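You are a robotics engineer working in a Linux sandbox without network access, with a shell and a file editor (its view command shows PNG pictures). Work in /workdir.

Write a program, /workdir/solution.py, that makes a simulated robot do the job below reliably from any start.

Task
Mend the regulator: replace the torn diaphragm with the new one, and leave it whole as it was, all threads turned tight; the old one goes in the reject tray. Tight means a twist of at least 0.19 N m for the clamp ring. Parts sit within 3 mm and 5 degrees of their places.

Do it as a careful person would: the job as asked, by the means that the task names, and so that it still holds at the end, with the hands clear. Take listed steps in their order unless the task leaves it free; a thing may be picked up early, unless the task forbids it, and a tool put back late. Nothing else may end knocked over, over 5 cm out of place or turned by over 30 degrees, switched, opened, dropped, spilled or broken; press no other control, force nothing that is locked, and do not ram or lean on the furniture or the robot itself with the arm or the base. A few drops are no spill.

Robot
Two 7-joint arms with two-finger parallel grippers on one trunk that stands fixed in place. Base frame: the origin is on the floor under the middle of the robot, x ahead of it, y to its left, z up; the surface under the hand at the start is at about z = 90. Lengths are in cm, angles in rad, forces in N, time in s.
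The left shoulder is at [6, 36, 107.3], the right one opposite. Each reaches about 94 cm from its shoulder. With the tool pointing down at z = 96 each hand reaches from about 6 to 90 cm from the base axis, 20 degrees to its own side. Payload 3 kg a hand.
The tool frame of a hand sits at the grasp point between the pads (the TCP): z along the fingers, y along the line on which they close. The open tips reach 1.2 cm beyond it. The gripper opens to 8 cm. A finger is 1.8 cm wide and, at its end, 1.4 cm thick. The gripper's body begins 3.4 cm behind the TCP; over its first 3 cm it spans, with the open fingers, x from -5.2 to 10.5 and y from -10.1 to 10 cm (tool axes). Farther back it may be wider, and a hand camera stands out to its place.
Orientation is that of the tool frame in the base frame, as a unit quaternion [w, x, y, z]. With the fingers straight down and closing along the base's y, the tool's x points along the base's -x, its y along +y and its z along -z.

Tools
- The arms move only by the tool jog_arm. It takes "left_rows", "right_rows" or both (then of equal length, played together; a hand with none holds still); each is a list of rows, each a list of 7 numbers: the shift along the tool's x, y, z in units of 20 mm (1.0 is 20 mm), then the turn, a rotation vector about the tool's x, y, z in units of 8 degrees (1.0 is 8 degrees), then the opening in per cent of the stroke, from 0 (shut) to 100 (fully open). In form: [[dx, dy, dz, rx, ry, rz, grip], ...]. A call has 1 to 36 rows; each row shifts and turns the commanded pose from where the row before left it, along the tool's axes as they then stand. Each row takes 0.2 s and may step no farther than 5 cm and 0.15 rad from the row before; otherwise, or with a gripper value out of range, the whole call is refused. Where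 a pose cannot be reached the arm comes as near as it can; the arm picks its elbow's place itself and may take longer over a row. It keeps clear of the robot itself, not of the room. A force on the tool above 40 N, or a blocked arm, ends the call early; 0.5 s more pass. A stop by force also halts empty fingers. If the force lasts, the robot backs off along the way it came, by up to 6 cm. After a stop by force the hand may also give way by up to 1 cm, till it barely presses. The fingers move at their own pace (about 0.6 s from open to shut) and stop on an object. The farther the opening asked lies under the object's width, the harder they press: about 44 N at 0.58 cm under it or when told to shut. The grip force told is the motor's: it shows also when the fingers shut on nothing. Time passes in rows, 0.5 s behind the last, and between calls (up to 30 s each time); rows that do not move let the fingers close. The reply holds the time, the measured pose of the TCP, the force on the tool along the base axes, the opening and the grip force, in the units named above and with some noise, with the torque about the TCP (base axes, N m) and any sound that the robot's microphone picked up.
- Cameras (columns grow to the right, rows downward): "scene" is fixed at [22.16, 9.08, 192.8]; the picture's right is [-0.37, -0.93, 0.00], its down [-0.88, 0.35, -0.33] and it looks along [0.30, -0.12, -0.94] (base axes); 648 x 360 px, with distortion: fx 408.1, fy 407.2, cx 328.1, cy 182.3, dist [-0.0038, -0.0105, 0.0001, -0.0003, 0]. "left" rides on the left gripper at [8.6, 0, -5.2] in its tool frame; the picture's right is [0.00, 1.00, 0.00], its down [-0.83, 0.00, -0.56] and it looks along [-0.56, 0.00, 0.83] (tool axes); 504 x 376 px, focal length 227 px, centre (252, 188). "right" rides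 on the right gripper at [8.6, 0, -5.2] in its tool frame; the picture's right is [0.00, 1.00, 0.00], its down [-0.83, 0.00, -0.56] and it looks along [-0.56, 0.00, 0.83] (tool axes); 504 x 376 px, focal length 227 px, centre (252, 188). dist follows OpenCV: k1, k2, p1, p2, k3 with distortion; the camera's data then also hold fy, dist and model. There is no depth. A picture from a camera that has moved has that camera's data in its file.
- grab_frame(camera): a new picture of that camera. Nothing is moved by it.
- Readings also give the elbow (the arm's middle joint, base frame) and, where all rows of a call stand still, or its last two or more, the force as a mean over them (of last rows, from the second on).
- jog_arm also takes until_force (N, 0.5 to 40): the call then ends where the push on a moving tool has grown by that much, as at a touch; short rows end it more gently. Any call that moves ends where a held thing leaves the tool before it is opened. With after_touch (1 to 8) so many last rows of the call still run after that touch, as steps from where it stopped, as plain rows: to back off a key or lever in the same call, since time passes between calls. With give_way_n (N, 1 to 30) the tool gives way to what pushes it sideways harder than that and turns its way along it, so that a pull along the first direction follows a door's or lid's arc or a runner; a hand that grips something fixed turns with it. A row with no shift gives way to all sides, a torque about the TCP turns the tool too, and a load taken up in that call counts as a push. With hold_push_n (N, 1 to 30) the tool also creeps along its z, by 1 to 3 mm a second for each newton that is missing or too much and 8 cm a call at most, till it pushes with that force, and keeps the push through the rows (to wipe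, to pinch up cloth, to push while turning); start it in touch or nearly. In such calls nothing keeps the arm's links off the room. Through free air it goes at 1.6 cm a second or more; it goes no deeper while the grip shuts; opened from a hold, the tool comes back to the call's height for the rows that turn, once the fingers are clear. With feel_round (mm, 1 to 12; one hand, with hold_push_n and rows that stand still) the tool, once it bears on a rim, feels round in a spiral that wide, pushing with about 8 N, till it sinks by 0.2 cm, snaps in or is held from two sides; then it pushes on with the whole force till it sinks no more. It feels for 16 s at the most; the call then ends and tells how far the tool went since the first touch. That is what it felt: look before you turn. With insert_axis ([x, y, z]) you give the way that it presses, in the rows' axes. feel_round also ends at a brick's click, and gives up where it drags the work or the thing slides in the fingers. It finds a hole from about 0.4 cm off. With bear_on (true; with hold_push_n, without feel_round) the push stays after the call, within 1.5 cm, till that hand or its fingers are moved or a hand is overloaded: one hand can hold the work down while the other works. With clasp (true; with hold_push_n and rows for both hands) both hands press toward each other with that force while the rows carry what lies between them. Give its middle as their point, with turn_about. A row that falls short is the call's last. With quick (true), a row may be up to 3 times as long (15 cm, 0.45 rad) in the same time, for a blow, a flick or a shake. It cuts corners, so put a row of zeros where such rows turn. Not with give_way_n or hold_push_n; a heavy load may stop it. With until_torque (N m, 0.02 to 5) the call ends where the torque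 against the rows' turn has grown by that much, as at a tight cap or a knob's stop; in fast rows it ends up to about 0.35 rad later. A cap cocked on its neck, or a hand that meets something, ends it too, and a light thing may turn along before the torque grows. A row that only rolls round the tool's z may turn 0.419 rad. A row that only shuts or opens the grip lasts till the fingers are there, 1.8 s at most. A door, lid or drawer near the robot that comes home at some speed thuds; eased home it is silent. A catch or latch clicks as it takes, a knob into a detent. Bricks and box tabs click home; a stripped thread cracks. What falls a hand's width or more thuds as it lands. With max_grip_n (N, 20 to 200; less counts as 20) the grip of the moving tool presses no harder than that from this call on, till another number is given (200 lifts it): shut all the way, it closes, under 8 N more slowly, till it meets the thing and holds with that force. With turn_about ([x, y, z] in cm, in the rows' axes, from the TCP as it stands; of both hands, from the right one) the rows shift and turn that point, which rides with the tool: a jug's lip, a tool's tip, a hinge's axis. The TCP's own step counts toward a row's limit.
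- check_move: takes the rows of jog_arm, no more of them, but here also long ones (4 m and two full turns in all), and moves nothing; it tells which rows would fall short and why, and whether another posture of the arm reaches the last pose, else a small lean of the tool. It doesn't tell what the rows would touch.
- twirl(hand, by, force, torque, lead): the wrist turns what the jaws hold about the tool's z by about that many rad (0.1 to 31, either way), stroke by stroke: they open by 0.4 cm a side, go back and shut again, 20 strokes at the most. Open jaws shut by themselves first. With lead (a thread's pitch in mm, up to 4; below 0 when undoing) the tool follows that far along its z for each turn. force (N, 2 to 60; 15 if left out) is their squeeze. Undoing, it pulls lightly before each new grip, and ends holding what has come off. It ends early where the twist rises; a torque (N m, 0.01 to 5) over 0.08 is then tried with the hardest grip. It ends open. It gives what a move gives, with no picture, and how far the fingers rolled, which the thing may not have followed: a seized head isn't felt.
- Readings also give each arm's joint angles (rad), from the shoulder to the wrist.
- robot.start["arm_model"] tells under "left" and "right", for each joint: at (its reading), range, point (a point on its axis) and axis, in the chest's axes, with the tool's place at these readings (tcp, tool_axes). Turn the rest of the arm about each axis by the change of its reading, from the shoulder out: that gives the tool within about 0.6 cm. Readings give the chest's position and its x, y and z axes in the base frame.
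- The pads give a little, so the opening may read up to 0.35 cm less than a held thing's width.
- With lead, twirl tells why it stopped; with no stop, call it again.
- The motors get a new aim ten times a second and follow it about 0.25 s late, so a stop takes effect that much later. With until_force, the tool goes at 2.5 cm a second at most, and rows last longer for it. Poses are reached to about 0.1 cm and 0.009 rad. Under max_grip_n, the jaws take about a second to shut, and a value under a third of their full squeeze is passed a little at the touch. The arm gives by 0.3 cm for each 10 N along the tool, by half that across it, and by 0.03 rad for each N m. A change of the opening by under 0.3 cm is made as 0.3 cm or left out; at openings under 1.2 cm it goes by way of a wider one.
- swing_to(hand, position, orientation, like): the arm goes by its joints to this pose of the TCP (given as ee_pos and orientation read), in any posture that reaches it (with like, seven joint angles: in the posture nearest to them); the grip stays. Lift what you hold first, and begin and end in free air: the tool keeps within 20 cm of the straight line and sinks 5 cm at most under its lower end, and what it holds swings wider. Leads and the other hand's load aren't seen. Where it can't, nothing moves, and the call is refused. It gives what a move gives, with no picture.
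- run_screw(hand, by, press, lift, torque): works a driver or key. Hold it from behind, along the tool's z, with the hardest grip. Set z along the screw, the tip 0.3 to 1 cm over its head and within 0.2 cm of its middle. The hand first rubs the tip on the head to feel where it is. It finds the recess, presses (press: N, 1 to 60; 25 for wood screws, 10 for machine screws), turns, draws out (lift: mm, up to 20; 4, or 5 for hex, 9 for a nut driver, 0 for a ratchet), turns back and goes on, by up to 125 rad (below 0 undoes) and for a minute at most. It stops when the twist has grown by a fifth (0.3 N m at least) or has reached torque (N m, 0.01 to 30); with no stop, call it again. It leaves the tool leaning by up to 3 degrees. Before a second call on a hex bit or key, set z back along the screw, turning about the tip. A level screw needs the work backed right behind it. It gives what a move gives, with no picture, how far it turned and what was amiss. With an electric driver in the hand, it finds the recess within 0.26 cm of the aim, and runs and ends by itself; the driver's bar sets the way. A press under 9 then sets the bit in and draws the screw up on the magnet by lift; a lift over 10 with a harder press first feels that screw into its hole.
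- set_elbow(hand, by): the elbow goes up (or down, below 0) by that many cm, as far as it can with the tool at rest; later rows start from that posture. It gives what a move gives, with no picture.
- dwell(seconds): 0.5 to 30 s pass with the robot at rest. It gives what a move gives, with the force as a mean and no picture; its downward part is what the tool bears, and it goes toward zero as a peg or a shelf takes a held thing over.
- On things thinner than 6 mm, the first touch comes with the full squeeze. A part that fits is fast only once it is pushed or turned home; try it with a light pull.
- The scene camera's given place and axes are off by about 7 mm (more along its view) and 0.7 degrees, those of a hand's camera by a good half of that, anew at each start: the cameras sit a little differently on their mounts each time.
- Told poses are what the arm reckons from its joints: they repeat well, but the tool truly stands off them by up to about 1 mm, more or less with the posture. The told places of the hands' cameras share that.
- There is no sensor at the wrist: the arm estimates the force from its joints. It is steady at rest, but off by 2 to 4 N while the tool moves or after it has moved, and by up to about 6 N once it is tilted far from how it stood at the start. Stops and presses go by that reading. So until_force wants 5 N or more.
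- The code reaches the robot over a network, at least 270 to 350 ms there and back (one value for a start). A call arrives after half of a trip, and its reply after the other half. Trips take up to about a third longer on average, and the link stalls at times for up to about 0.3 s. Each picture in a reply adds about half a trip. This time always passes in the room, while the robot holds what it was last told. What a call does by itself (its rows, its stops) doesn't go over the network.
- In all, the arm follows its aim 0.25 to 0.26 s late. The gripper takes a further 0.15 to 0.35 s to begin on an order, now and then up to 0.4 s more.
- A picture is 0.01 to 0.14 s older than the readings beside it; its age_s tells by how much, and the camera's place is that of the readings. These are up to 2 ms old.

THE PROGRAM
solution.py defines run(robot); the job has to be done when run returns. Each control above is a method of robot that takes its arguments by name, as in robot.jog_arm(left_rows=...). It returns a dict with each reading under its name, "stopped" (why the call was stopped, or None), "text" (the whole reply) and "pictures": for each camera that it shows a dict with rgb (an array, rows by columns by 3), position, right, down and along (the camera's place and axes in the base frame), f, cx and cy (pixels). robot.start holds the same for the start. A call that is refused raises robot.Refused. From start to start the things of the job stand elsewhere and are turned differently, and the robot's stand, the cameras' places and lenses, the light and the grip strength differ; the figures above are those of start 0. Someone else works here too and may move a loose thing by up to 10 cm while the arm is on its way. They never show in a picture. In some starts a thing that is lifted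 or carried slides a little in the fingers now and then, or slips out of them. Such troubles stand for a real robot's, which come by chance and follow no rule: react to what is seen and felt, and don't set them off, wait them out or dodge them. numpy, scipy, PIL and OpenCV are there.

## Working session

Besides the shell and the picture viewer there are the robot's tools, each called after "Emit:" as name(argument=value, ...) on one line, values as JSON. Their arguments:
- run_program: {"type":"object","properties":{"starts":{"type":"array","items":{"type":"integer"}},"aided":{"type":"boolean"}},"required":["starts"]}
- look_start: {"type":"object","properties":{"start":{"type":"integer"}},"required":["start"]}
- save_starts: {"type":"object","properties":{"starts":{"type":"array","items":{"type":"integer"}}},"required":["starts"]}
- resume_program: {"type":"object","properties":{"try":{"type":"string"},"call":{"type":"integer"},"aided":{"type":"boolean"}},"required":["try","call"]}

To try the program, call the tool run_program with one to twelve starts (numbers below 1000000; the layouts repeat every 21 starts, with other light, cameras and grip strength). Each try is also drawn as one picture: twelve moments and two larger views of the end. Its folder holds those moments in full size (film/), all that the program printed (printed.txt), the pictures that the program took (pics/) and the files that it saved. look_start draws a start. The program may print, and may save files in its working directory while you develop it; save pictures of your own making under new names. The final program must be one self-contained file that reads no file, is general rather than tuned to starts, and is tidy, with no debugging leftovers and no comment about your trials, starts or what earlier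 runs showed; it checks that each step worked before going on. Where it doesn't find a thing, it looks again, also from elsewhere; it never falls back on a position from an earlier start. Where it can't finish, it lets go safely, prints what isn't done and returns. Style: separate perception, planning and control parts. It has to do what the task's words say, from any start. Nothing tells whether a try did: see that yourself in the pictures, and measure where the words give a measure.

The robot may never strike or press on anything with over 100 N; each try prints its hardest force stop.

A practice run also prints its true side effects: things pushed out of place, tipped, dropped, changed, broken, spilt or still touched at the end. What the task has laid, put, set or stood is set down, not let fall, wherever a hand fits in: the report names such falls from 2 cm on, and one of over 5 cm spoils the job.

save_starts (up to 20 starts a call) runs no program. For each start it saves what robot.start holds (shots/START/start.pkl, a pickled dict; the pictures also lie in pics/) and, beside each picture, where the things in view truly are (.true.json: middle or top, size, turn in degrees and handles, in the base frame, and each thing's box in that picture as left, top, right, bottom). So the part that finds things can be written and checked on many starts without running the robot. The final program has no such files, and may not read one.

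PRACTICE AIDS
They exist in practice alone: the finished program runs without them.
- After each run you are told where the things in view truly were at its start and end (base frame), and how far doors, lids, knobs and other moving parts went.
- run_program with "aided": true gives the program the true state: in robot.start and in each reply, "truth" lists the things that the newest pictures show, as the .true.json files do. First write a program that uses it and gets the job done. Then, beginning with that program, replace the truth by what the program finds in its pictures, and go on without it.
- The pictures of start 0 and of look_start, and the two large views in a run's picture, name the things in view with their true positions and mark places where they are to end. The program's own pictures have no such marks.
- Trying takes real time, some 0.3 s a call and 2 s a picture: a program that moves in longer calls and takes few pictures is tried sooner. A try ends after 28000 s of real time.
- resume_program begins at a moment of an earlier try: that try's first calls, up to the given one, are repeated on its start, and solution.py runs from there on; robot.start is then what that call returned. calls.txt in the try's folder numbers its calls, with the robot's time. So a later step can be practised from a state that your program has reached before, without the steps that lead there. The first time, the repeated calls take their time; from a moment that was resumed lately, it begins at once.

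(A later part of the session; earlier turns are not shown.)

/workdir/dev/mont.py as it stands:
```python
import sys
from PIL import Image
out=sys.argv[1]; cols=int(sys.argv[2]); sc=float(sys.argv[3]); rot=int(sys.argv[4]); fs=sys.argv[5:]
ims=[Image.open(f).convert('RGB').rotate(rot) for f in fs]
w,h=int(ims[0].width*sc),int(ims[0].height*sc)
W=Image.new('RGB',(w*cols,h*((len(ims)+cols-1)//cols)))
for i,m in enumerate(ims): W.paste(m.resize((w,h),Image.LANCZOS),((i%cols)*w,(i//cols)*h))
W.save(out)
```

```bash
cd /workdir; head -16 runs/004_start0/printed.txt | cut -c1-190; grep -A3 "^time" runs/004_start0/printed.txt | head -5; python3 dev/mont.py /tmp/m.png 2 1.3 0 runs/004_start0/side{0,1}.png
```

```text
go [ 45. -45. 125.] right t 2.1 p [44.96, -44.97, 125.01] q [0.001, 0.0, 1.0, 0.001] F [-2.0, -2.0, 1.0] T [0.18, -0.28, 0.04] w 7.99 gf 0.0 j7 -0.159 stop None pics []
go [ 45.  15. 125.] left t 4.4 p [44.98, 14.99, 124.95] q [0.001, 0.0, 1.0, 0.001] F [0.0, 0.4, 0.0] T [-0.03, -0.01, -0.08] w 7.99 gf 0.0 j7 0.429 stop None pics []
zero left t 5.4 p [44.98, 15.0, 124.99] q [0.0, 0.0, 1.0, 0.0] F [-0.2, 0.7, 0.5] T [-0.09, 0.01, -0.12] w 7.99 gf 0.2 j7 0.428 stop None pics []
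zero left t 6.5 p [44.98, 15.0, 124.99] q [0.0, 0.0, 1.0, 0.0] F [-0.2, 0.9, 0.6] T [-0.11, -0.01, -0.13] w 7.99 gf 0.1 j7 0.428 stop None pics []
zero left t 7.5 p [44.98, 15.0, 124.99] q [0.0, 0.0, 1.0, 0.0] F [-0.2, 0.8, 0.6] T [-0.09, -0.01, -0.13] w 7.99 gf 0.1 j7 0.428 stop None pics []
go [ 45.  15. 125.] left t 8.6 p [44.98, 15.0, 124.99] q [0.0, 0.0, 1.0, 0.0] F [-0.1, 0.7, 0.6] T [-0.07, 0.0, -0.13] w 7.99 gf 0.0 j7 0.428 stop None pics []
go [ 45.  15. 125.] left t 9.6 p [44.98, 15.0, 124.99] q [0.0, 0.0, 1.0, 0.0] F [-0.2, 0.8, 0.4] T [-0.11, -0.01, -0.12] w 7.99 gf 0.1 j7 0.428 stop None pics []
go [ 45.  15. 125.] left t 10.7 p [44.98, 15.0, 124.99] q [0.0, 0.0, 1.0, 0.0] F [-0.2, 0.9, 0.6] T [-0.11, 0.0, -0.13] w 7.99 gf 0.1 j7 0.428 stop None pics []
go [ 45.  15. 125.] left t 11.7 p [44.98, 15.0, 124.99] q [0.0, 0.0, 1.0, 0.0] F [-0.3, 0.9, 0.6] T [-0.1, -0.02, -0.12] w 7.99 gf 0.1 j7 0.428 stop None pics []
0.5mm left t 12.8 p [44.98, 15.0, 124.99] q [0.0, 0.0, 1.0, 0.0] F [-0.2, 1.0, 0.7] T [-0.1, 0.0, -0.12] w 7.99 gf 0.0 j7 0.428 stop None pics []
0.5mm left t 13.8 p [44.98, 15.0, 124.99] q [0.0, 0.0, 1.0, 0.0] F [-0.2, 1.1, 0.5] T [-0.11, -0.02, -0.12] w 7.99 gf 0.1 j7 0.428 stop None pics []
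0.5mm left t 14.9 p [44.88, 15.03, 125.0] q [0.0, 0.0, 1.0, 0.0] F [-0.2, 0.1, 0.1] T [0.03, -0.05, -0.14] w 7.99 gf 0.1 j7 0.428 stop None pics []
0.5mm left t 15.9 p [44.88, 15.04, 125.01] q [0.0, 0.0, 1.0, 0.0] F [-0.2, 0.2, 0.1] T [0.03, -0.05, -0.14] w 7.99 gf 0.0 j7 0.428 stop None pics []
0.4deg left t 17.0 p [44.88, 15.04, 125.01] q [0.0, 0.004, 1.0, 0.0] F [-0.5, -0.2, -0.3] T [0.07, -0.08, -0.12] w 7.99 gf 0.1 j7 0.419 stop None pics []
0.4deg left t 18.0 p [44.88, 15.04, 125.01] q [0.0, 0.004, 1.0, 0.0] F [-0.4, -0.2, -0.3] T [0.06, -0.07, -0.13] w 7.99 gf 0.0 j7 0.419 stop None pics []
0.4deg left t 19.1 p [44.86, 15.0, 125.01] q [0.0, 0.009, 1.0, 0.0] F [0.5, 0.0, -0.9] T [0.02, 0.04, -0.12] w 7.99 gf 0.0 j7 0.412 stop None pics []
time: 24.1
left_ee_pos: [52.01, -6.0, 113.73]
left_orientation: [-0.093, 0.83, 0.145, 0.53]
left_force: [-0.5, -0.1, 1.0]
--
```

View /workdir/runs/004_start0/film.png

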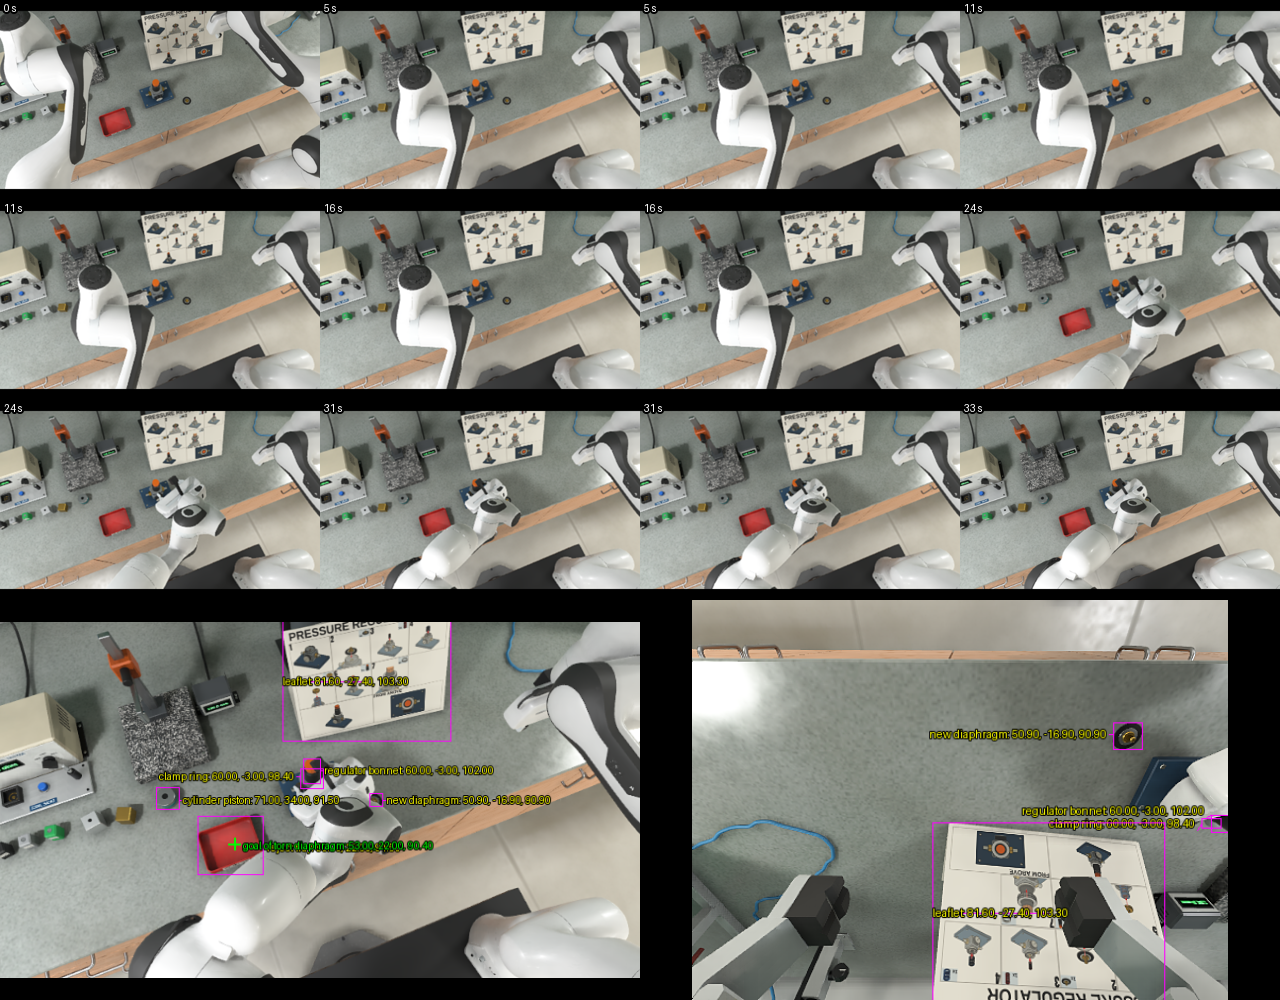

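View /tmp/m.png

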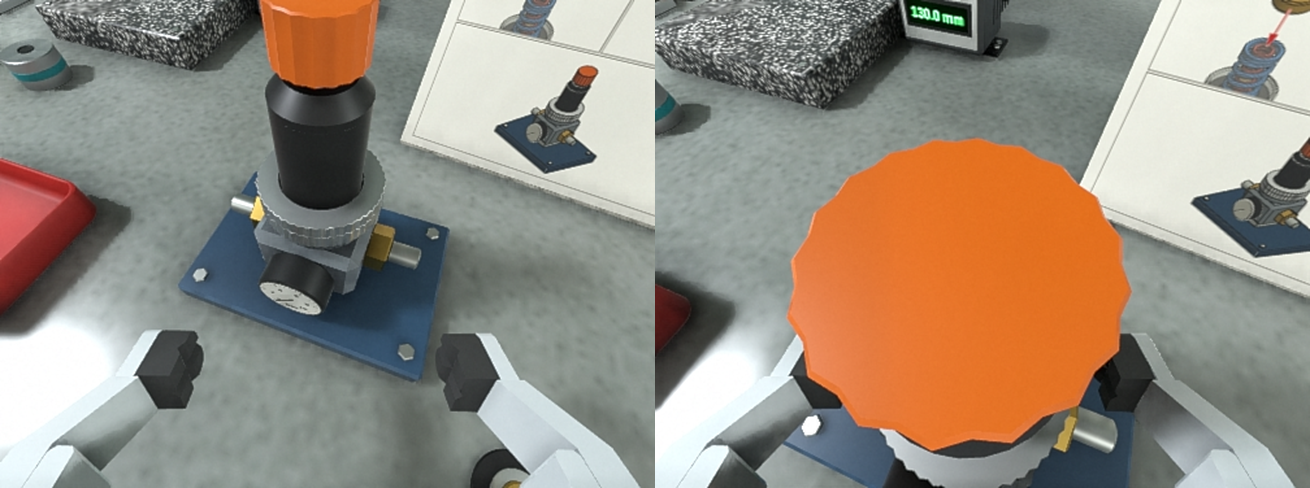

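```bash
cd /workdir; cat > dev/lib1.py <<'EOF'
import numpy as np, cv2, pickle
from scipy.spatial.transform import Rotation as Rot
from PIL import Image
np.set_printoptions(precision=2, suppress=True, linewidth=200)
DOWN = np.diag([-1.0, 1.0, -1.0])
UP = np.array([0, 0, 1.0])
def rz(a): return Rot.from_euler('z', a, degrees=True).as_matrix()
def ry(a): return Rot.from_euler('y', a, degrees=True).as_matrix()
def rx(a): return Rot.from_euler('x', a, degrees=True).as_matrix()
def qmat(q): return Rot.from_quat([q[1], q[2], q[3], q[0]]).as_matrix()
CAM_P = np.array([8.6, 0, -5.2])
CAM_A = np.array([-0.563, 0, 0.8264])
def top_R(az, tilt=0): return rz(az) @ ry(-tilt) @ DOWN
def side_R(az,pitch):
    az, pitch = np.radians(az), np.radians(pitch)
    z=np.array([np.cos(az)*np.cos(pitch),np.sin(az)*np.cos(pitch),-np.sin(pitch)])
    x=np.array([np.cos(az)*np.sin(pitch),np.sin(az)*np.sin(pitch),np.cos(pitch)])
    return np.c_[x,np.cross(z,x),z]
def quat(R):
    q = Rot.from_matrix(R).as_quat(); return [float(q[3]), float(q[0]), float(q[1]), float(q[2])]
def path_rows(p0, R0, poses):
    out = []
    for p, R, g in poses:
        out.append([float(v) for v in (*(R0.T @ (p - p0) / 2.0), *(np.degrees(Rot.from_matrix(R0.T @ R).as_rotvec()) / 8.0), g)])
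        p0, R0 = p, R
    return out
def truth(rep, name):
    for t in rep['truth']:
        if t['name'] == name and 'centre' in t: return t
SKIP = ('leaflet', 'reject tray', 'cylinder piston', 'brass test block', 'height gauge slider')
def show(rep, only=None):
    for t in rep.get('truth', []):
        if t['name'] not in SKIP and (only is None or only in t['name']): print('    TRUTH', t['name'], t.get('centre'), t.get('size'), 'yaw', t.get('yaw'), 'tilt', t.get('tilt'), t.get('foot_top_z'))

class Arm:
    def __init__(s, robot, side):
        s.r, s.side = robot, side
        s.last = robot.start
        s.grip = 100.0 if s.w > 7.9 else (0.0 if robot.start[side + '_grip_force'] > 5 else s.w / 0.08)
        s.sync()
    def sync(s): s.pc, s.Rc = s.p, s.R
    @property
    def p(s): return np.array(s.last[s.side + '_ee_pos'], float)
    @property
    def R(s): return qmat(s.last[s.side + '_orientation'])
    @property
    def F(s): return np.array(s.last[s.side + '_force'], float)
    @property
    def T(s): return np.array(s.last[s.side + '_ft_torque'], float)
    @property
    def w(s): return s.last[s.side + '_gripper_width']
    def line(s, p, R, step=3.0, turn=0.13):
        p0, R0 = s.pc, s.Rc
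        rv = Rot.from_matrix(R0.T @ R).as_rotvec()
        n = max(1, int(np.ceil(np.linalg.norm(p - p0) / step)), int(np.ceil(np.linalg.norm(rv) / turn)))
        return [(p0 + (p - p0) * i / n, R0 @ Rot.from_rotvec(rv * i / n).as_matrix(), s.grip) for i in range(1, n + 1)]
    def follow(s, poses, **kw):
        for i in range(0, len(poses), 36):
            part = poses[i:i + 36]
            s.last = s.r.jog_arm(**{s.side + '_rows': path_rows(s.pc, s.Rc, part)}, **kw)
            s.pc, s.Rc, s.grip = part[-1]
            if s.last['stopped']:
                s.sync(); break
        return s.last
    def go(s, p, R=None, step=3.0, turn=0.13, still=0, tag='go', **kw):
        R = s.Rc if R is None else R
        p = np.array(p, float)
        s.follow(s.line(p, R, step, turn) + [(p, R, s.grip)] * still, **kw)
        s.say(tag)
        return s.last
    def swing(s, p, R, like):
        s.last = s.r.swing_to(hand=s.side, position=[float(v) for v in p], orientation=quat(R), like=like)
        s.pc, s.Rc = np.array(p, float), R
        s.say('swing')
    def say(s, t=''):
        l = s.last
        extra = [x for x in l['text'].split('\n') if not x.startswith(('left', 'right', 'time', 'chest'))]
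        print(t, s.side[0], 't', l['time'], 'p', s.p, 'e', s.p - s.pc, 'er', np.degrees(Rot.from_matrix(s.R @ s.Rc.T).as_rotvec()).round(1), 'F', s.F, 'T', s.T, 'w', s.w, 'gf', l[s.side + '_grip_force'], l['stopped'] or '', extra or '')
    def setgrip(s, g, **kw):
        s.follow([(s.pc, s.Rc, float(g))], **kw)
        s.say('grip %s' % g)
    def look_at(s, target, dist, R):
        cam = np.array(target, float) - R @ CAM_A * dist
        return s.go(cam - R @ CAM_P, R)
    def snap(s, name):
        rep = s.r.grab_frame(camera=s.side)
        s.last = rep if s.side + '_ee_pos' in rep else s.last
        pic = rep['pictures'][s.side]
        Image.fromarray(pic['rgb']).save(name + '.png')
        pickle.dump(dict(pic=pic, p=s.p, R=s.R, w=s.w, truth=rep.get('truth')), open(name + '.pkl', 'wb'))
        return rep
EOF
cat > dev/e3.py <<'EOF'
def run(robot):
    a = Arm(robot, 'left'); b = Arm(robot, 'right')
    b.go([45, -45, 125], DOWN)
    a.go([45, 15, 125.], DOWN)
    c = np.array([60, -3, 98.75])
    R = side_R(20, 25)
    a.swing(c + [-8, -3, 15], R, [0.44,0.4,0.41,1.96,-1.57,1.06,-0.94])
    a.go(c + [-8, -3, 1], R)
    def at(az, dz=0, g=None): return (c + UP * dz - side_R(az, 25)[:, 2] * 0.34, side_R(az, 25), a.grip if g is None else g)
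    a.go(*at(20)[:2], step=1.0)
    b.look_at([60, -3, 98], 35, top_R(70, 25))
    az = 20
    for k in range(6):
        a.follow([at(x) for x in np.linspace(az, -15, 13)[1:]]); a.say('back')
        a.setgrip(0, max_grip_n=25)
        show(b.snap('r%d' % k), 'ring')
        for x0 in range(-15, 45, 10 if k == 0 else 30):
            a.follow([at(x) for x in np.linspace(x0, x0 + (10 if k == 0 else 30), 4 if k == 0 else 7)[1:]]); a.say('turn')
            show(a.last, 'ring')
        az = 45
        a.setgrip(90)
    show(b.snap('rend'))
EOF
cat dev/lib1.py dev/e3.py > solution.py
```

```text
(no output)
```

Emit:
run_program(starts=[0], aided=true)

```text
start 0: the program ran to its end; ended at 94 s after 47 calls; force stops 0; side effects: none; picture: runs/005_start0/film.png
truly, at the start (base frame, cm): new diaphragm middle [50.9, -16.9, 90.9], turned 58.0 degrees; regulator bonnet middle [60.0, -3.0, 102.0], turned -90.0 degrees; clamp ring middle [60.0, -3.0, 98.4], turned -90.0 degrees; reject tray top [53.0, 22.0, 90.4], turned -90.0 degrees; height gauge slider middle [95.1, 30.0, 112.7], slid to 0.0 (shut 0.0, open 12.9); leaflet middle [81.6, -27.4, 103.3], turned -97.0 degrees; reject tray middle [53.0, 22.0, 91.5], turned -90.0 degrees; cylinder piston middle [71.0, 34.0, 91.5], turned -90.0 degrees; brass test block middle [70.0, 45.0, 91.8], turned -110.0 degrees
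truly, at the end (base frame, cm): new diaphragm middle [50.9, -16.9, 90.9], turned 58.0 degrees; regulator bonnet middle [60.0, -3.0, 102.0], turned -90.0 degrees; clamp ring middle [60.0, -3.0, 98.6], turned -91.0 degrees; reject tray top [53.0, 22.0, 90.4], turned -90.0 degrees; reject tray middle [53.0, 22.0, 91.5], turned -90.0 degrees; leaflet middle [81.6, -27.4, 103.3], turned -97.0 degrees; cylinder piston middle [71.0, 34.0, 91.5], turned -90.0 degrees
truly, parts that move: height gauge slider slides from 0 (shut) to 129 (open) mm: 0 at the start, 0 to 0 on the way, 0 at the end
l t 66.7 p [59.68 -3.31 98.89] e [-0.1  -0.09 -0.  ] er [-0.2  0.1  0.1] F [ 2.8 -5.2  0.3] T [-0.25 -0.1  -0.09] w 5.96 gf 21.2  
    TRUTH clamp ring [60.0, -3.0, 98.5] [6.0, 6.0, 1.5] yaw 149.0 tilt 0 [97.8, 99.3]
grip 90 l t 69.2 p [59.68 -3.31 98.89] e [-0.1  -0.09 -0.  ] er [-0.3  0.1  0. ] F [-1.1 -0.4  0.2] T [-0.15 -0.13 -0.02] w 7.25 gf 0.1  
back l t 72.5 p [59.54 -2.94 98.93] e [-0.16 -0.02  0.04] er [-0.1 -0.2 -0. ] F [ 0.6 -0.5  0.2] T [-0.04 -0.05 -0.23] w 7.25 gf 0.0  
grip 0 l t 74.3 p [59.58 -2.9  98.91] e [-0.12  0.02  0.02] er [-0.2 -0.2  0. ] F [ 0.2 -0.2  0.7] T [-0.06 -0.07 -0.21] w 5.96 gf 20.9  
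    TRUTH clamp ring [60.0, -3.0, 98.5] [6.0, 6.0, 1.5] yaw 149.0 tilt 0 [97.8, 99.3]
turn l t 77.0 p [59.56 -3.12 98.91] e [-0.14 -0.04  0.02] er [-0.1 -0.   0.1] F [ 1.8 -2.8  2.6] T [-0.15  0.17 -0.07] w 5.96 gf 21.6  
    TRUTH clamp ring [60.0, -3.0, 98.5] [6.0, 6.0, 1.5] yaw 179.0 tilt 0 [97.8, 99.3]
turn l t 79.1 p [59.69 -3.32 98.92] e [-0.09 -0.1   0.03] er [-0.1 -0.  -0.2] F [ 1.  -4.5  2.7] T [-0.25 -0.13 -0.09] w 5.96 gf 21.8  
    TRUTH clamp ring [60.0, -3.0, 98.6] [6.0, 6.0, 1.5] yaw -151.0 tilt 0 [97.8, 99.3]
grip 90 l t 81.2 p [59.69 -3.31 98.92] e [-0.09 -0.09  0.03] er [-0.1 -0.   0. ] F [-1.8 -0.3  0.3] T [-0.13 -0.13 -0.05] w 7.25 gf 0.1  
back l t 84.5 p [59.51 -2.86 98.88] e [-0.19  0.06 -0.01] er [0.1 0.2 0.2] F [ 0.1  0.7 -0.7] T [-0.14 -0.13 -0.29] w 7.25 gf 0.2  
grip 0 l t 86.4 p [59.52 -2.86 98.87] e [-0.18  0.06 -0.02] er [0.1 0.2 0.2] F [-0.1  0.6 -1. ] T [-0.17 -0.19 -0.27] w 5.92 gf 21.5  
    TRUTH clamp ring [60.0, -3.0, 98.6] [6.0, 6.0, 1.5] yaw -151.0 tilt 0 [97.8, 99.3]
turn l t 89.1 p [59.5  -3.12 98.89] e [-0.2  -0.04 -0.  ] er [ 0.   0.1 -0.1] F [ 0.5 -4.3  0.3] T [ 0.03  0.01 -0.01] w 5.92 gf 21.6  
    TRUTH clamp ring [60.0, -3.0, 98.6] [6.0, 6.0, 1.5] yaw -121.0 tilt 0 [97.8, 99.3]
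turn l t 91.3 p [59.64 -3.38 98.91] e [-0.14 -0.16  0.02] er [-0.1  0.2  0. ] F [ 3.2 -4.7  1.2] T [-0.42 -0.06 -0.06] w 5.92 gf 21.5  
    TRUTH clamp ring [60.0, -3.0, 98.6] [6.0, 6.0, 1.5] yaw -91.0 tilt 0 [97.8, 99.3]
grip 90 l t 93.4 p [59.64 -3.37 98.91] e [-0.14 -0.15  0.02] er [0.1 0.2 0.1] F [-1.  -0.7  1.3] T [-0.28 -0.02  0.03] w 7.22 gf 0.1  
    TRUTH new diaphragm [50.9, -16.9, 90.9] [4.4, 4.4, 1.9] yaw 58.0 tilt 0 [90.0, 91.9]
    TRUTH regulator bonnet [60.0, -3.0, 102.0] [4.5, 4.5, 8.3] yaw -90.0 tilt 0 [97.8, 106.1]
    TRUTH clamp ring [60.0, -3.0, 98.6] [6.0, 6.0, 1.5] yaw -91.0 tilt 0 [97.8, 99.3]
```

```bash
cd /workdir; head -34 runs/005_start0/printed.txt | cut -c1-170 | sed 's/\[6.0, 6.0, 1.5\]//'; python3 dev/mont.py /tmp/m.png 2 1.3 180 runs/005_start0/r{0,end}.png
```

```text
go r t 2.1 p [ 44.97 -44.96 124.99] e [-0.03  0.04 -0.01] er [ 0.1 -0.1  0. ] F [-1.7 -1.9  1. ] T [ 0.2  -0.22  0.02] w 7.99 gf 0.0  
go l t 4.4 p [ 45.08  15.02 125.01] e [0.08 0.02 0.01] er [ 0.1 -0.1  0.1] F [-0.2  0.4 -0.2] T [-0.03 -0.03 -0.12] w 7.99 gf 0.0  
swing l t 7.5 p [ 51.93  -6.04 113.71] e [-0.07 -0.04 -0.04] er [-0.1  0.  -0.4] F [-0.1 -0.6 -0.5] T [ 0.06 -0.07 -0.01] w 7.99 gf 0.1  
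go l t 9.4 p [51.96 -6.01 99.77] e [-0.04 -0.01  0.02] er [-0.2 -0.2 -0.2] F [-0.8  1.3  0.2] T [-0.16 -0.1  -0.11] w 7.99 gf 0.0  
go l t 12.0 p [59.66 -3.06 98.86] e [-0.05  0.05 -0.03] er [-0.1  0.  -0.1] F [-1.3 -0.3  0.7] T [-0.23 -0.19 -0.08] w 7.99 gf 0.0  
go r t 14.9 p [ 53.04 -21.85 114.85] e [-0.09  0.03  0.04] er [-0.2 -0.1  0.1] F [-2.  -1.   0.3] T [ 0.07 -0.31  0.01] w 7.99 gf 0.1  
back l t 18.1 p [59.71 -2.9  98.95] e [0.01 0.02 0.06] er [ 0. -0.  0.] F [ 1.2 -0.9 -0.6] T [-0.13 -0.08 -0.12] w 7.99 gf 0.2  
grip 0 l t 20.4 p [59.7  -2.93 98.94] e [-0.   -0.01  0.05] er [ 0.1 -0.1  0.1] F [ 0.5 -1.1 -0.9] T [-0.14 -0.12 -0.11] w 5.96 gf 25.9  
    TRUTH clamp ring [60.0, -3.0, 98.4]  yaw -90.0 tilt 0 [97.7, 99.2]
turn l t 22.5 p [59.69 -2.95 98.94] e [-0.    0.02  0.05] er [ 0.1  0.1 -0.7] F [-0.9  0.   0.4] T [-0.17 -0.06 -0.46] w 5.96 gf 26.5  
    TRUTH clamp ring [60.0, -3.0, 98.4]  yaw -81.0 tilt 0 [97.7, 99.2]
turn l t 23.9 p [59.69 -3.03 98.96] e [-0.   -0.    0.07] er [ 0.   0.1 -0.1] F [-0.2 -0.4  2.7] T [-0.12  0.01 -0.31] w 5.96 gf 26.2  
    TRUTH clamp ring [60.0, -3.0, 98.4]  yaw -70.0 tilt 0 [97.7, 99.2]
turn l t 25.4 p [59.66 -3.09 98.95] e [-0.04 -0.01  0.06] er [-0.   0.2  0.1] F [-1.2 -1.5  2.4] T [-0.12  0.   -0.11] w 5.96 gf 25.9  
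    TRUTH clamp ring [60.0, -3.0, 98.4]  yaw -60.0 tilt 0 [97.7, 99.2]
turn l t 26.8 p [59.71 -3.16 98.96] e [-0.01 -0.03  0.07] er [-0.1  0.2  0.2] F [ 2.5 -2.9  4. ] T [-0.13  0.14 -0.08] w 5.96 gf 26.5  
    TRUTH clamp ring [60.0, -3.0, 98.4]  yaw -50.0 tilt 0 [97.7, 99.2]
turn l t 28.3 p [59.74 -3.21 98.96] e [-0.01 -0.03  0.07] er [-0.   0.2  0.1] F [ 2.2 -3.3  2.9] T [-0.13  0.07 -0.06] w 5.96 gf 25.9  
    TRUTH clamp ring [60.0, -3.0, 98.5]  yaw -40.0 tilt 0 [97.7, 99.2]
turn l t 29.8 p [59.78 -3.24 98.96] e [-0.   -0.02  0.07] er [-0.1  0.1 -0. ] F [ 3.7 -2.   4.8] T [-0.17  0.17  0.04] w 5.96 gf 26.5  
    TRUTH clamp ring [60.0, -3.0, 98.5]  yaw -30.0 tilt 0 [97.7, 99.2]
grip 90 l t 32.5 p [59.77 -3.24 98.95] e [-0.01 -0.02  0.06] er [-0.1  0.2 -0.1] F [ 0.8 -0.3  1.3] T [-0.11  0.16  0.06] w 7.25 gf 0.1  
back l t 35.7 p [59.61 -2.87 98.89] e [-0.09  0.05 -0.  ] er [-0.1 -0.2  0.1] F [1.  0.9 0.8] T [-0.17  0.02 -0.28] w 7.25 gf 0.0  
grip 0 l t 37.5 p [59.61 -2.88 98.86] e [-0.09  0.04 -0.03] er [ 0.  -0.1  0.2] F [0.5 1.  0.7] T [-0.18  0.03 -0.32] w 5.96 gf 21.9  
    TRUTH clamp ring [60.0, -3.0, 98.5]  yaw -31.0 tilt 0 [97.7, 99.2]
turn l t 40.2 p [59.64 -3.09 98.89] e [-0.06 -0.01 -0.  ] er [ 0.  -0.   0.1] F [ 0.9 -3.6  0.4] T [-0.16 -0.1  -0.16] w 5.96 gf 22.8  
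    TRUTH clamp ring [60.0, -3.0, 98.5]  yaw -1.0 tilt 0 [97.7, 99.2]
turn l t 42.3 p [59.72 -3.29 98.89] e [-0.06 -0.07 -0.  ] er [-0.1  0.2  0.1] F [ 4.  -6.2  0.4] T [-0.11 -0.11  0.  ] w 5.96 gf 21.2  
    TRUTH clamp ring [60.0, -3.0, 98.5]  yaw 29.0 tilt 0 [97.7, 99.2]
grip 90 l t 44.6 p [59.72 -3.27 98.87] e [-0.06 -0.05 -0.02] er [-0.1  0.1  0.3] F [-0.9  0.4  0.9] T [-0.15 -0.01  0.05] w 7.25 gf 0.0  
back l t 47.9 p [59.65 -2.91 98.88] e [-0.05  0.01 -0.01] er [ 0.  -0.2 -0.1] F [ 0.6 -1.  -0.7] T [-0.1  -0.09 -0.01] w 7.25 gf 0.1  
grip 0 l t 50.0 p [59.65 -2.92 98.88] e [-0.05  0.   -0.01] er [-0.  -0.2  0. ] F [ 0.6 -0.8 -0.6] T [-0.1  -0.09 -0.03] w 5.96 gf 21.6  
    TRUTH clamp ring [60.0, -3.0, 98.5]  yaw 30.0 tilt 0 [97.7, 99.2]
turn l t 52.6 p [59.64 -3.11 98.88] e [-0.06 -0.03 -0.01] er [ 0.  -0.1  0.4] F [ 1.4 -1.7  0.4] T [-0.22 -0.16 -0.32] w 5.96 gf 22.1  
```

View /tmp/m.png

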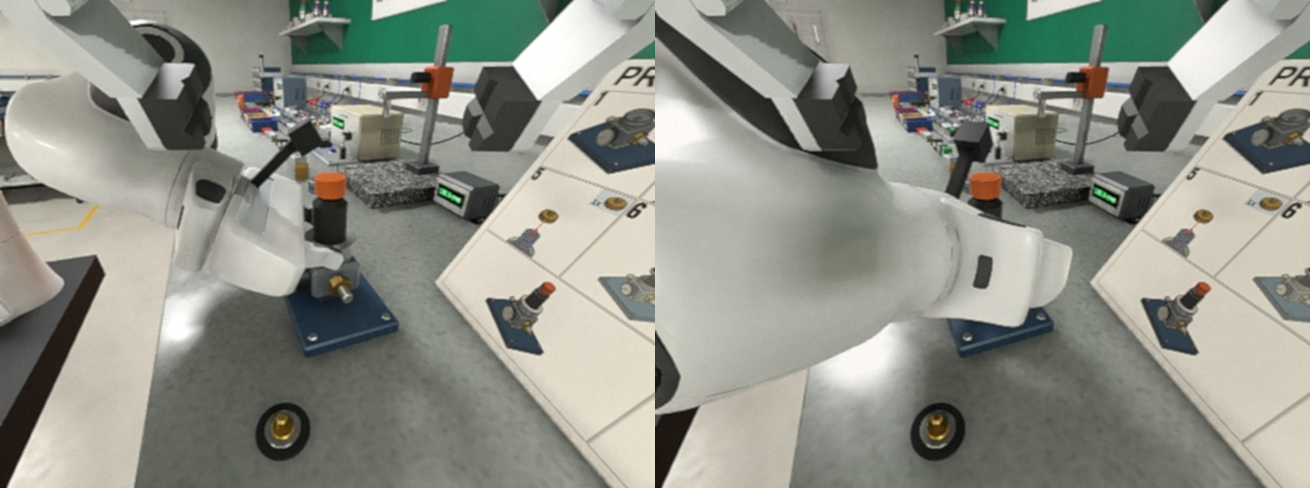

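```bash
cd /workdir; tail -3 runs/005_start0/calls.txt; cat > dev/e4.py <<'EOF'
def run(robot):
    a = Arm(robot, 'left'); b = Arm(robot, 'right')
    a.grip = 90
    c = np.array([60, -3, 98.9])
    def at(az, dz=0, g=None): return (c + UP * dz - side_R(az, 25)[:, 2] * 0.34, side_R(az, 25), a.grip if g is None else g)
    az = 45
    for k in range(16):
        a.follow([at(x) for x in np.linspace(az, -20, 13)[1:]]); a.say('back')
        a.setgrip(0, max_grip_n=25)
        a.follow([at(x) for x in np.linspace(-20, 50, 13)[1:]]); a.say('turn')
        az = 50
        F0 = a.F
        a.follow([at(50, 0.15), at(50, 0.3), at(50, 0.3), at(50, 0.3)]); a.say('pull')
        show(b.snap('r%d' % k), 'ring')
        if a.F[2] - F0[2] > -3 and a.F[2] > -3: break
        a.follow([at(50)])
        a.setgrip(90)
    show(b.snap('rend'))
EOF
cat dev/lib1.py dev/e4.py > solution.py
```

```text
45 91.3 s jog_arm
46 93.4 s jog_arm
47 93.7 s grab_frame
```

Emit:
resume_program(try="005_start0", call=47, aided=true)

```text
start 0: the program ran to its end; ended at 248 s after 76 calls; force stops 0; side effects: reg ring is still touched; picture: runs/006_start0/film.png
truly, at the start (base frame, cm): new diaphragm middle [50.9, -16.9, 90.9], turned 58.0 degrees; regulator bonnet middle [60.0, -3.0, 102.0], turned -90.0 degrees; clamp ring middle [60.0, -3.0, 98.4], turned -90.0 degrees; reject tray top [53.0, 22.0, 90.4], turned -90.0 degrees; height gauge slider middle [95.1, 30.0, 112.7], slid to 0.0 (shut 0.0, open 12.9); leaflet middle [81.6, -27.4, 103.3], turned -97.0 degrees; reject tray middle [53.0, 22.0, 91.5], turned -90.0 degrees; cylinder piston middle [71.0, 34.0, 91.5], turned -90.0 degrees; brass test block middle [70.0, 45.0, 91.8], turned -110.0 degrees
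truly, at the end (base frame, cm): new diaphragm middle [50.9, -16.9, 90.9], turned 58.0 degrees; regulator bonnet middle [59.8, -2.7, 102.1], turned -90.0 degrees; clamp ring middle [59.9, -2.8, 99.2], turned -53.0 degrees; reject tray top [53.0, 22.0, 90.4], turned -90.0 degrees; reject tray middle [53.0, 22.0, 91.5], turned -90.0 degrees; leaflet middle [81.6, -27.4, 103.3], turned -97.0 degrees; cylinder piston middle [71.0, 34.0, 91.5], turned -90.0 degrees
truly, parts that move: height gauge slider slides from 0 (shut) to 129 (open) mm: 0 at the start, 0 to 0 on the way, 0 at the end
[-0.27  0.12 -0.06] w 7.22 gf 0.0  
back l t 211.4 p [59.45 -2.81 99.08] e [-0.26  0.08  0.04] er [-0.1 -0.3 -0.1] F [ 0.5 -1.1 -0.5] T [-0.2  -0.02 -0.03] w 7.22 gf 0.0  
grip 0 l t 213.7 p [59.45 -2.8  99.08] e [-0.26  0.09  0.04] er [-0.1 -0.2 -0.1] F [-0.2 -3.3  0.1] T [-0.2   0.02 -0.04] w 5.96 gf 21.5  
turn l t 217.0 p [59.61 -3.48 99.07] e [-0.19 -0.24  0.03] er [ 0.1  0.1 -0.3] F [  9.5 -12.    1.4] T [-0.05  0.33 -0.08] w 5.92 gf 25.5  
pull l t 218.7 p [59.61 -3.48 99.07] e [-0.19 -0.24 -0.27] er [-0.   0.2 -0.3] F [  8.3 -12.8  -6.4] T [-0.08  0.32 -0.07] w 5.92 gf 25.8  
    TRUTH clamp ring [60.0, -3.0, 98.8] [6.0, 6.0, 1.5] yaw 168.0 tilt 0 [98.1, 99.6]
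grip 90 l t 222.6 p [59.62 -3.48 99.07] e [-0.18 -0.24  0.03] er [ 0.   0.2 -0.3] F [-0.1  0.1  0.8] T [-0.2  0.1  0. ] w 7.22 gf 0.0  
back l t 226.0 p [59.43 -2.68 99.11] e [-0.28  0.21  0.07] er [ 0.  -0.3  0.1] F [-0.4  0.4 -1.3] T [-0.2  -0.18 -0.12] w 7.22 gf 0.1  
grip 0 l t 227.9 p [59.41 -2.78 99.1 ] e [-0.3   0.11  0.06] er [-0.  -0.4 -0. ] F [-0.1 -0.3 -0.6] T [-0.14 -0.05 -0.12] w 5.96 gf 21.6  
turn l t 231.2 p [59.59 -3.54 99.13] e [-0.21 -0.3   0.09] er [-0.2  0.2 -0.4] F [  7.7 -11.4   3.5] T [-0.25  0.17 -0.07] w 5.96 gf 21.8  
pull l t 232.8 p [59.59 -3.54 99.14] e [-0.21 -0.3  -0.2 ] er [-0.2  0.2 -0.4] F [  6.7 -11.3  -4.2] T [-0.28  0.07 -0.04] w 5.96 gf 21.6  
    TRUTH clamp ring [60.0, -3.0, 98.9] [6.0, 6.0, 1.5] yaw -123.0 tilt 0 [98.1, 99.6]
grip 90 l t 236.8 p [59.6  -3.53 99.14] e [-0.2  -0.29  0.1 ] er [-0.3  0.1 -0.5] F [-1.2  0.2  1.7] T [-0.26  0.11  0.05] w 7.25 gf 0.1  
back l t 240.0 p [59.36 -2.81 99.09] e [-0.35  0.08  0.05] er [ 0.1 -0.3 -0.2] F [ 0.8  0.4 -1.1] T [-0.17  0.02 -0.26] w 7.25 gf 0.0  
grip 0 l t 241.9 p [59.38 -2.78 99.09] e [-0.33  0.11  0.05] er [ 0.1 -0.  -0.1] F [1.2 0.7 0. ] T [-0.17  0.07 -0.26] w 5.96 gf 21.4  
turn l t 245.2 p [59.53 -3.5  99.1 ] e [-0.27 -0.26  0.06] er [-0.1 -0.1 -0.2] F [  7.5 -12.    2. ] T [-0.13 -0.1  -0.21] w 5.96 gf 22.2  
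pull l t 246.8 p [59.47 -3.34 99.41] e [-0.33 -0.1   0.07] er [-0.1 -0.2 -0. ] F [ 1.3 -8.2  2.5] T [-0.08 -0.2  -0.18] w 5.96 gf 21.6  
    TRUTH clamp ring [59.9, -2.8, 99.2] [6.0, 6.0, 1.5] yaw -53.0 tilt 0 [98.4, 100.0]
    TRUTH new diaphragm [50.9, -16.9, 90.9] [4.4, 4.4, 1.9] yaw 58.0 tilt 0 [90.0, 91.9]
    TRUTH regulator bonnet [59.9, -2.7, 102.1] [4.5, 4.5, 8.3] yaw -90.0 tilt 4 [97.8, 106.5]
    TRUTH clamp ring [59.9, -2.8, 99.2] [6.0, 6.0, 1.5] yaw -53.0 tilt 0 [98.4, 100.0]
```

```bash
cd /workdir; grep -E "pull|TRUTH clamp|^back" runs/006_start0/printed.txt | cut -c1-150 | sed 's/\[6.0, 6.0, 1.5\]//' | head -50
```

```text
back l t 97.1 p [59.6  -2.77 99.03] e [-0.11  0.12 -0.01] er [-0.  -0.  -0.1] F [ 0.1  0.6 -0.6] T [-0.17 -0.08 -0.28] w 7.22 gf 0.0  
pull l t 105.6 p [59.69 -3.38 99.1 ] e [-0.11 -0.14 -0.24] er [-0.1 -0.  -0.1] F [ 4.6 -8.1 -5.1] T [-0.3  -0.1  -0.01] w 5.96 gf 21.6  
    TRUTH clamp ring [60.0, -3.0, 98.6]  yaw -22.0 tilt 0 [97.9, 99.4]
back l t 112.7 p [59.64 -2.75 99.07] e [-0.07  0.14  0.03] er [-0.2  0.1 -0.1] F [ 1.   0.9 -1.2] T [-0.24 -0.04 -0.31] w 7.25 gf 0.1  
pull l t 119.4 p [59.73 -3.36 99.11] e [-0.07 -0.12 -0.23] er [-0.2  0.1 -0.2] F [ 5.8 -9.4 -4.9] T [-0.1  -0.08 -0.06] w 5.92 gf 26.8  
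    TRUTH clamp ring [60.0, -3.0, 98.6]  yaw 48.0 tilt 0 [97.9, 99.4]
back l t 126.4 p [59.55 -2.79 99.05] e [-0.16  0.1   0.01] er [-0.  -0.3  0.1] F [ 0.2 -0.3 -0.4] T [-0.07 -0.03 -0.09] w 7.22 gf 0.2  
pull l t 133.2 p [59.69 -3.42 99.05] e [-0.11 -0.18 -0.29] er [-0.2  0.1 -0.1] F [ 4.8 -9.7 -5.6] T [-0.08  0.27 -0.16] w 5.92 gf 21.1  
    TRUTH clamp ring [60.0, -3.0, 98.7]  yaw 118.0 tilt 0 [97.9, 99.4]
back l t 140.6 p [59.54 -2.83 99.03] e [-0.17  0.06 -0.01] er [ 0.2 -0.4  0.1] F [ 1.4  0.6 -0.9] T [-0.15 -0.01 -0.22] w 7.22 gf 0.1  
pull l t 147.6 p [59.67 -3.44 99.05] e [-0.13 -0.2  -0.29] er [ 0.   0.1 -0.3] F [ 3.7 -8.8 -6.6] T [-0.01  0.19 -0.08] w 5.92 gf 21.6  
    TRUTH clamp ring [60.0, -3.0, 98.7]  yaw -174.0 tilt 0 [97.9, 99.5]
back l t 154.9 p [59.47 -2.8  99.1 ] e [-0.24  0.09  0.06] er [ 0.2 -0.4 -0.3] F [-0.3 -0.3 -1.4] T [-0.11 -0.08 -0.08] w 7.22 gf 0.1  
pull l t 161.9 p [59.64 -3.47 99.09] e [-0.16 -0.23 -0.25] er [-0.1  0.1 -0.7] F [ 4.7 -9.8 -7.6] T [ 0.    0.09 -0.16] w 5.92 gf 25.8  
    TRUTH clamp ring [60.0, -3.0, 98.7]  yaw -106.0 tilt 0 [98.0, 99.5]
back l t 169.2 p [59.51 -2.69 99.02] e [-0.2   0.2  -0.02] er [ 0.1 -0.1  0. ] F [2.1 0.2 0.9] T [-0.18  0.02 -0.12] w 7.22 gf 0.1  
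pull l t 176.0 p [59.6  -3.5  99.04] e [-0.2  -0.26 -0.3 ] er [-0.2  0.1 -0.3] F [  6.9 -11.3  -7.3] T [ 0.07  0.34 -0.19] w 5.92 gf 26.2  
    TRUTH clamp ring [60.0, -3.0, 98.8]  yaw -38.0 tilt 0 [98.0, 99.5]
back l t 183.0 p [59.47 -2.77 99.04] e [-0.24  0.12 -0.  ] er [ 0.1 -0.3 -0.2] F [-0.3  0.6 -0.3] T [-0.1   0.   -0.21] w 7.22 gf 0.1  
pull l t 189.8 p [59.58 -3.51 99.05] e [-0.22 -0.27 -0.29] er [-0.  -0.  -0.4] F [  7.9 -11.6  -6.2] T [-0.26  0.29 -0.15] w 5.92 gf 26.0  
    TRUTH clamp ring [60.0, -3.0, 98.8]  yaw 31.0 tilt 0 [98.0, 99.5]
back l t 197.3 p [59.4  -2.78 99.06] e [-0.31  0.11  0.02] er [ 0.1 -0.4  0. ] F [ 1.1 -0.9  0. ] T [-0.02  0.03  0.02] w 7.22 gf 0.1  
pull l t 204.2 p [59.58 -3.51 99.09] e [-0.22 -0.27 -0.25] er [-0.2  0.2 -0.4] F [  7.  -11.3  -5.2] T [-0.13  0.35 -0.11] w 5.92 gf 26.4  
    TRUTH clamp ring [60.0, -3.0, 98.8]  yaw 99.0 tilt 0 [98.1, 99.6]
back l t 211.4 p [59.45 -2.81 99.08] e [-0.26  0.08  0.04] er [-0.1 -0.3 -0.1] F [ 0.5 -1.1 -0.5] T [-0.2  -0.02 -0.03] w 7.22 gf 0.0  
pull l t 218.7 p [59.61 -3.48 99.07] e [-0.19 -0.24 -0.27] er [-0.   0.2 -0.3] F [  8.3 -12.8  -6.4] T [-0.08  0.32 -0.07] w 5.92 gf 25.8  
    TRUTH clamp ring [60.0, -3.0, 98.8]  yaw 168.0 tilt 0 [98.1, 99.6]
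back l t 226.0 p [59.43 -2.68 99.11] e [-0.28  0.21  0.07] er [ 0.  -0.3  0.1] F [-0.4  0.4 -1.3] T [-0.2  -0.18 -0.12] w 7.22 gf 0.1  
pull l t 232.8 p [59.59 -3.54 99.14] e [-0.21 -0.3  -0.2 ] er [-0.2  0.2 -0.4] F [  6.7 -11.3  -4.2] T [-0.28  0.07 -0.04] w 5.96 gf 21.6  
    TRUTH clamp ring [60.0, -3.0, 98.9]  yaw -123.0 tilt 0 [98.1, 99.6]
back l t 240.0 p [59.36 -2.81 99.09] e [-0.35  0.08  0.05] er [ 0.1 -0.3 -0.2] F [ 0.8  0.4 -1.1] T [-0.17  0.02 -0.26] w 7.25 gf 0.0  
pull l t 246.8 p [59.47 -3.34 99.41] e [-0.33 -0.1   0.07] er [-0.1 -0.2 -0. ] F [ 1.3 -8.2  2.5] T [-0.08 -0.2  -0.18] w 5.96 gf 21.6  
    TRUTH clamp ring [59.9, -2.8, 99.2]  yaw -53.0 tilt 0 [98.4, 100.0]
    TRUTH clamp ring [59.9, -2.8, 99.2]  yaw -53.0 tilt 0 [98.4, 100.0]
```

```bash
cd /workdir; tail -3 runs/006_start0/calls.txt; cat > dev/e5.py <<'EOF'
def run(robot):
    a = Arm(robot, 'left'); b = Arm(robot, 'right')
    c = np.array([60, -3, 98.9])
    R = side_R(50, 25)
    a.go(c + [0, 0, 0.25] - R[:, 2] * 0.34, R, step=0.2)
    show(b.snap('x'))
    a.setgrip(100)
    show(b.snap('x'))
    a.go(c + [-6, -7, 2], R)
    a.go(c + [-12, -7, 18], R)
    a.swing([45, 35, 125], DOWN, [0.134, -0.312, 0.115, 1.737, 0.035, 1.717, 0.248])
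    for v in (0.0004, 0.004):
        for i in range(10 if v < 0.001 else 2):
            a.last = robot.jog_arm(left_rows=[[v, 0, 0, 0, 0, 0, 100]] * 36)
        a.say('tiny %s' % v)
    b.go([58, -8, 118], DOWN)
    b.go([60, -3, 112], DOWN)
    show(b.snap('b0'))
    b.go([60, -3, 103.3], DOWN, step=1.5)
    b.snap('b1')
    b.setgrip(0, max_grip_n=30)
    b.go([60, -3, 106], step=0.5)
    show(b.snap('b2'))
    b.go([60, -3, 113], step=1)
    show(b.snap('b3'))
    b.go([60, -25, 113], step=2)
    b.go([60, -25, 96.5], step=2)
    b.go([60, -25, 94.5], step=0.2, until_force=6)
    show(b.snap('b4'))
    b.setgrip(100)
    show(b.snap('b5'))
    b.go([60, -25, 112], step=2)
    for i, (az, tilt, d) in enumerate(((0, 0, 16), (0, 35, 14), (60, 35, 14))):
        b.go(b.pc * [1, 1, 0] + [0, 0, 113])
        R = top_R(az, tilt)
        p = np.array([60, -3, 100.5]) - R @ CAM_A * d - R @ CAM_P
        b.go([p[0], p[1], 113], R)
        b.go(p, R)
        show(b.snap('s%d' % i))
    b.go(b.pc * [1, 1, 0] + [0, 0, 113])
EOF
cat dev/lib1.py dev/e5.py > solution.py
```

```text
121 246.8 s jog_arm
122 247.2 s grab_frame
123 247.8 s grab_frame
```

Emit:
resume_program(try="006_start0", call=123, aided=true)

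```text
start 0: the program crashed; ended at 257 s after 7 calls; force stops 0; side effects: none; picture: runs/007_start0/film.png
truly, at the start (base frame, cm): new diaphragm middle [50.9, -16.9, 90.9], turned 58.0 degrees; regulator bonnet middle [60.0, -3.0, 102.0], turned -90.0 degrees; clamp ring middle [60.0, -3.0, 98.4], turned -90.0 degrees; reject tray top [53.0, 22.0, 90.4], turned -90.0 degrees; height gauge slider middle [95.1, 30.0, 112.7], slid to 0.0 (shut 0.0, open 12.9); leaflet middle [81.6, -27.4, 103.3], turned -97.0 degrees; reject tray middle [53.0, 22.0, 91.5], turned -90.0 degrees; cylinder piston middle [71.0, 34.0, 91.5], turned -90.0 degrees; brass test block middle [70.0, 45.0, 91.8], turned -110.0 degrees
truly, at the end (base frame, cm): new diaphragm middle [50.9, -16.9, 90.9], turned 58.0 degrees; regulator bonnet middle [59.9, -3.2, 102.2], turned -93.0 degrees; clamp ring middle [60.0, -3.0, 98.9], turned -42.0 degrees; reject tray top [53.0, 22.0, 90.4], turned -90.0 degrees; leaflet middle [81.6, -27.4, 103.3], turned -97.0 degrees; reject tray middle [53.0, 22.0, 91.5], turned -90.0 degrees
truly, parts that move: height gauge slider slides from 0 (shut) to 129 (open) mm: 0 at the start, 0 to 0 on the way, 0 at the end
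go l t 250.3 p [59.74 -3.29 99.23] e [-0.06 -0.05 -0.06] er [-0.1 -0.  -0. ] F [ 0.1 -7.3  0.2] T [-0.15 -0.21 -0.14] w 5.92 gf 26.3  
    TRUTH new diaphragm [50.9, -16.9, 90.9] [4.4, 4.4, 1.9] yaw 58.0 tilt 0 [90.0, 91.9]
    TRUTH regulator bonnet [59.8, -3.2, 102.2] [4.5, 4.5, 8.3] yaw -93.0 tilt 6 [97.8, 106.7]
    TRUTH clamp ring [60.0, -3.0, 99.0] [6.0, 6.0, 1.5] yaw -42.0 tilt 1 [98.2, 99.9]
grip 100 l t 252.8 p [59.75 -3.3  99.2 ] e [-0.05 -0.06 -0.09] er [-0.2  0.1 -0. ] F [-2.3 -0.6  1.3] T [-0.15 -0.22 -0.09] w 7.99 gf 0.2  
    TRUTH new diaphragm [50.9, -16.9, 90.9] [4.4, 4.4, 1.9] yaw 58.0 tilt 0 [90.0, 91.9]
    TRUTH regulator bonnet [59.9, -3.2, 102.2] [4.5, 4.5, 8.3] yaw -93.0 tilt 6 [97.8, 106.6]
    TRUTH clamp ring [60.0, -3.0, 98.9] [6.0, 6.0, 1.5] yaw -42.0 tilt 0 [98.1, 99.6]
go l t 255.2 p [ 53.99  -9.76 100.86] e [-0.01  0.24 -0.04] er [-0.2  0.   0.1] F [-1.8 -1.   1.4] T [-0.07 -0.1   0.06] w 7.99 gf 0.1  
go l t 256.5 p [ 52.39  -9.49 105.02] e [  4.39   0.51 -11.88] er [ 1.8 -0.   0.8] F [  1.7   1.5 -10.5] T [ 1.03 -0.32  0.07] w 7.99 gf 0.2  
Traceback (most recent call last):
  File "solution.py", line 102, in run
    a.swing([45, 35, 125], DOWN, [0.134, -0.312, 0.115, 1.737, 0.035, 1.717, 0.248])
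    ~~~~~~~^^^^^^^^^^^^^^^^^^^^^^^^^^^^^^^^^^^^^^^^^^^^^^^^^^^^^^^^^^^^^^^^^^^^^^^^^
  File "solution.py", line 72, in swing
    s.last = s.r.swing_to(hand=s.side, position=[float(v) for v in p], orientation=quat(R), like=like)
             ~~~~~~~~~~~~^^^^^^^^^^^^^^^^^^^^^^^^^^^^^^^^^^^^^^^^^^^^^^^^^^^^^^^^^^^^^^^^^^^^^^^^^^^^^
Refused: it found no way there; nothing moved
```

```bash
cd /workdir; python3 dev/mont.py /tmp/m.png 2 1.3 0 runs/007_start0/film/11*.png runs/007_start0/x.png
```

```text
(no output)
```

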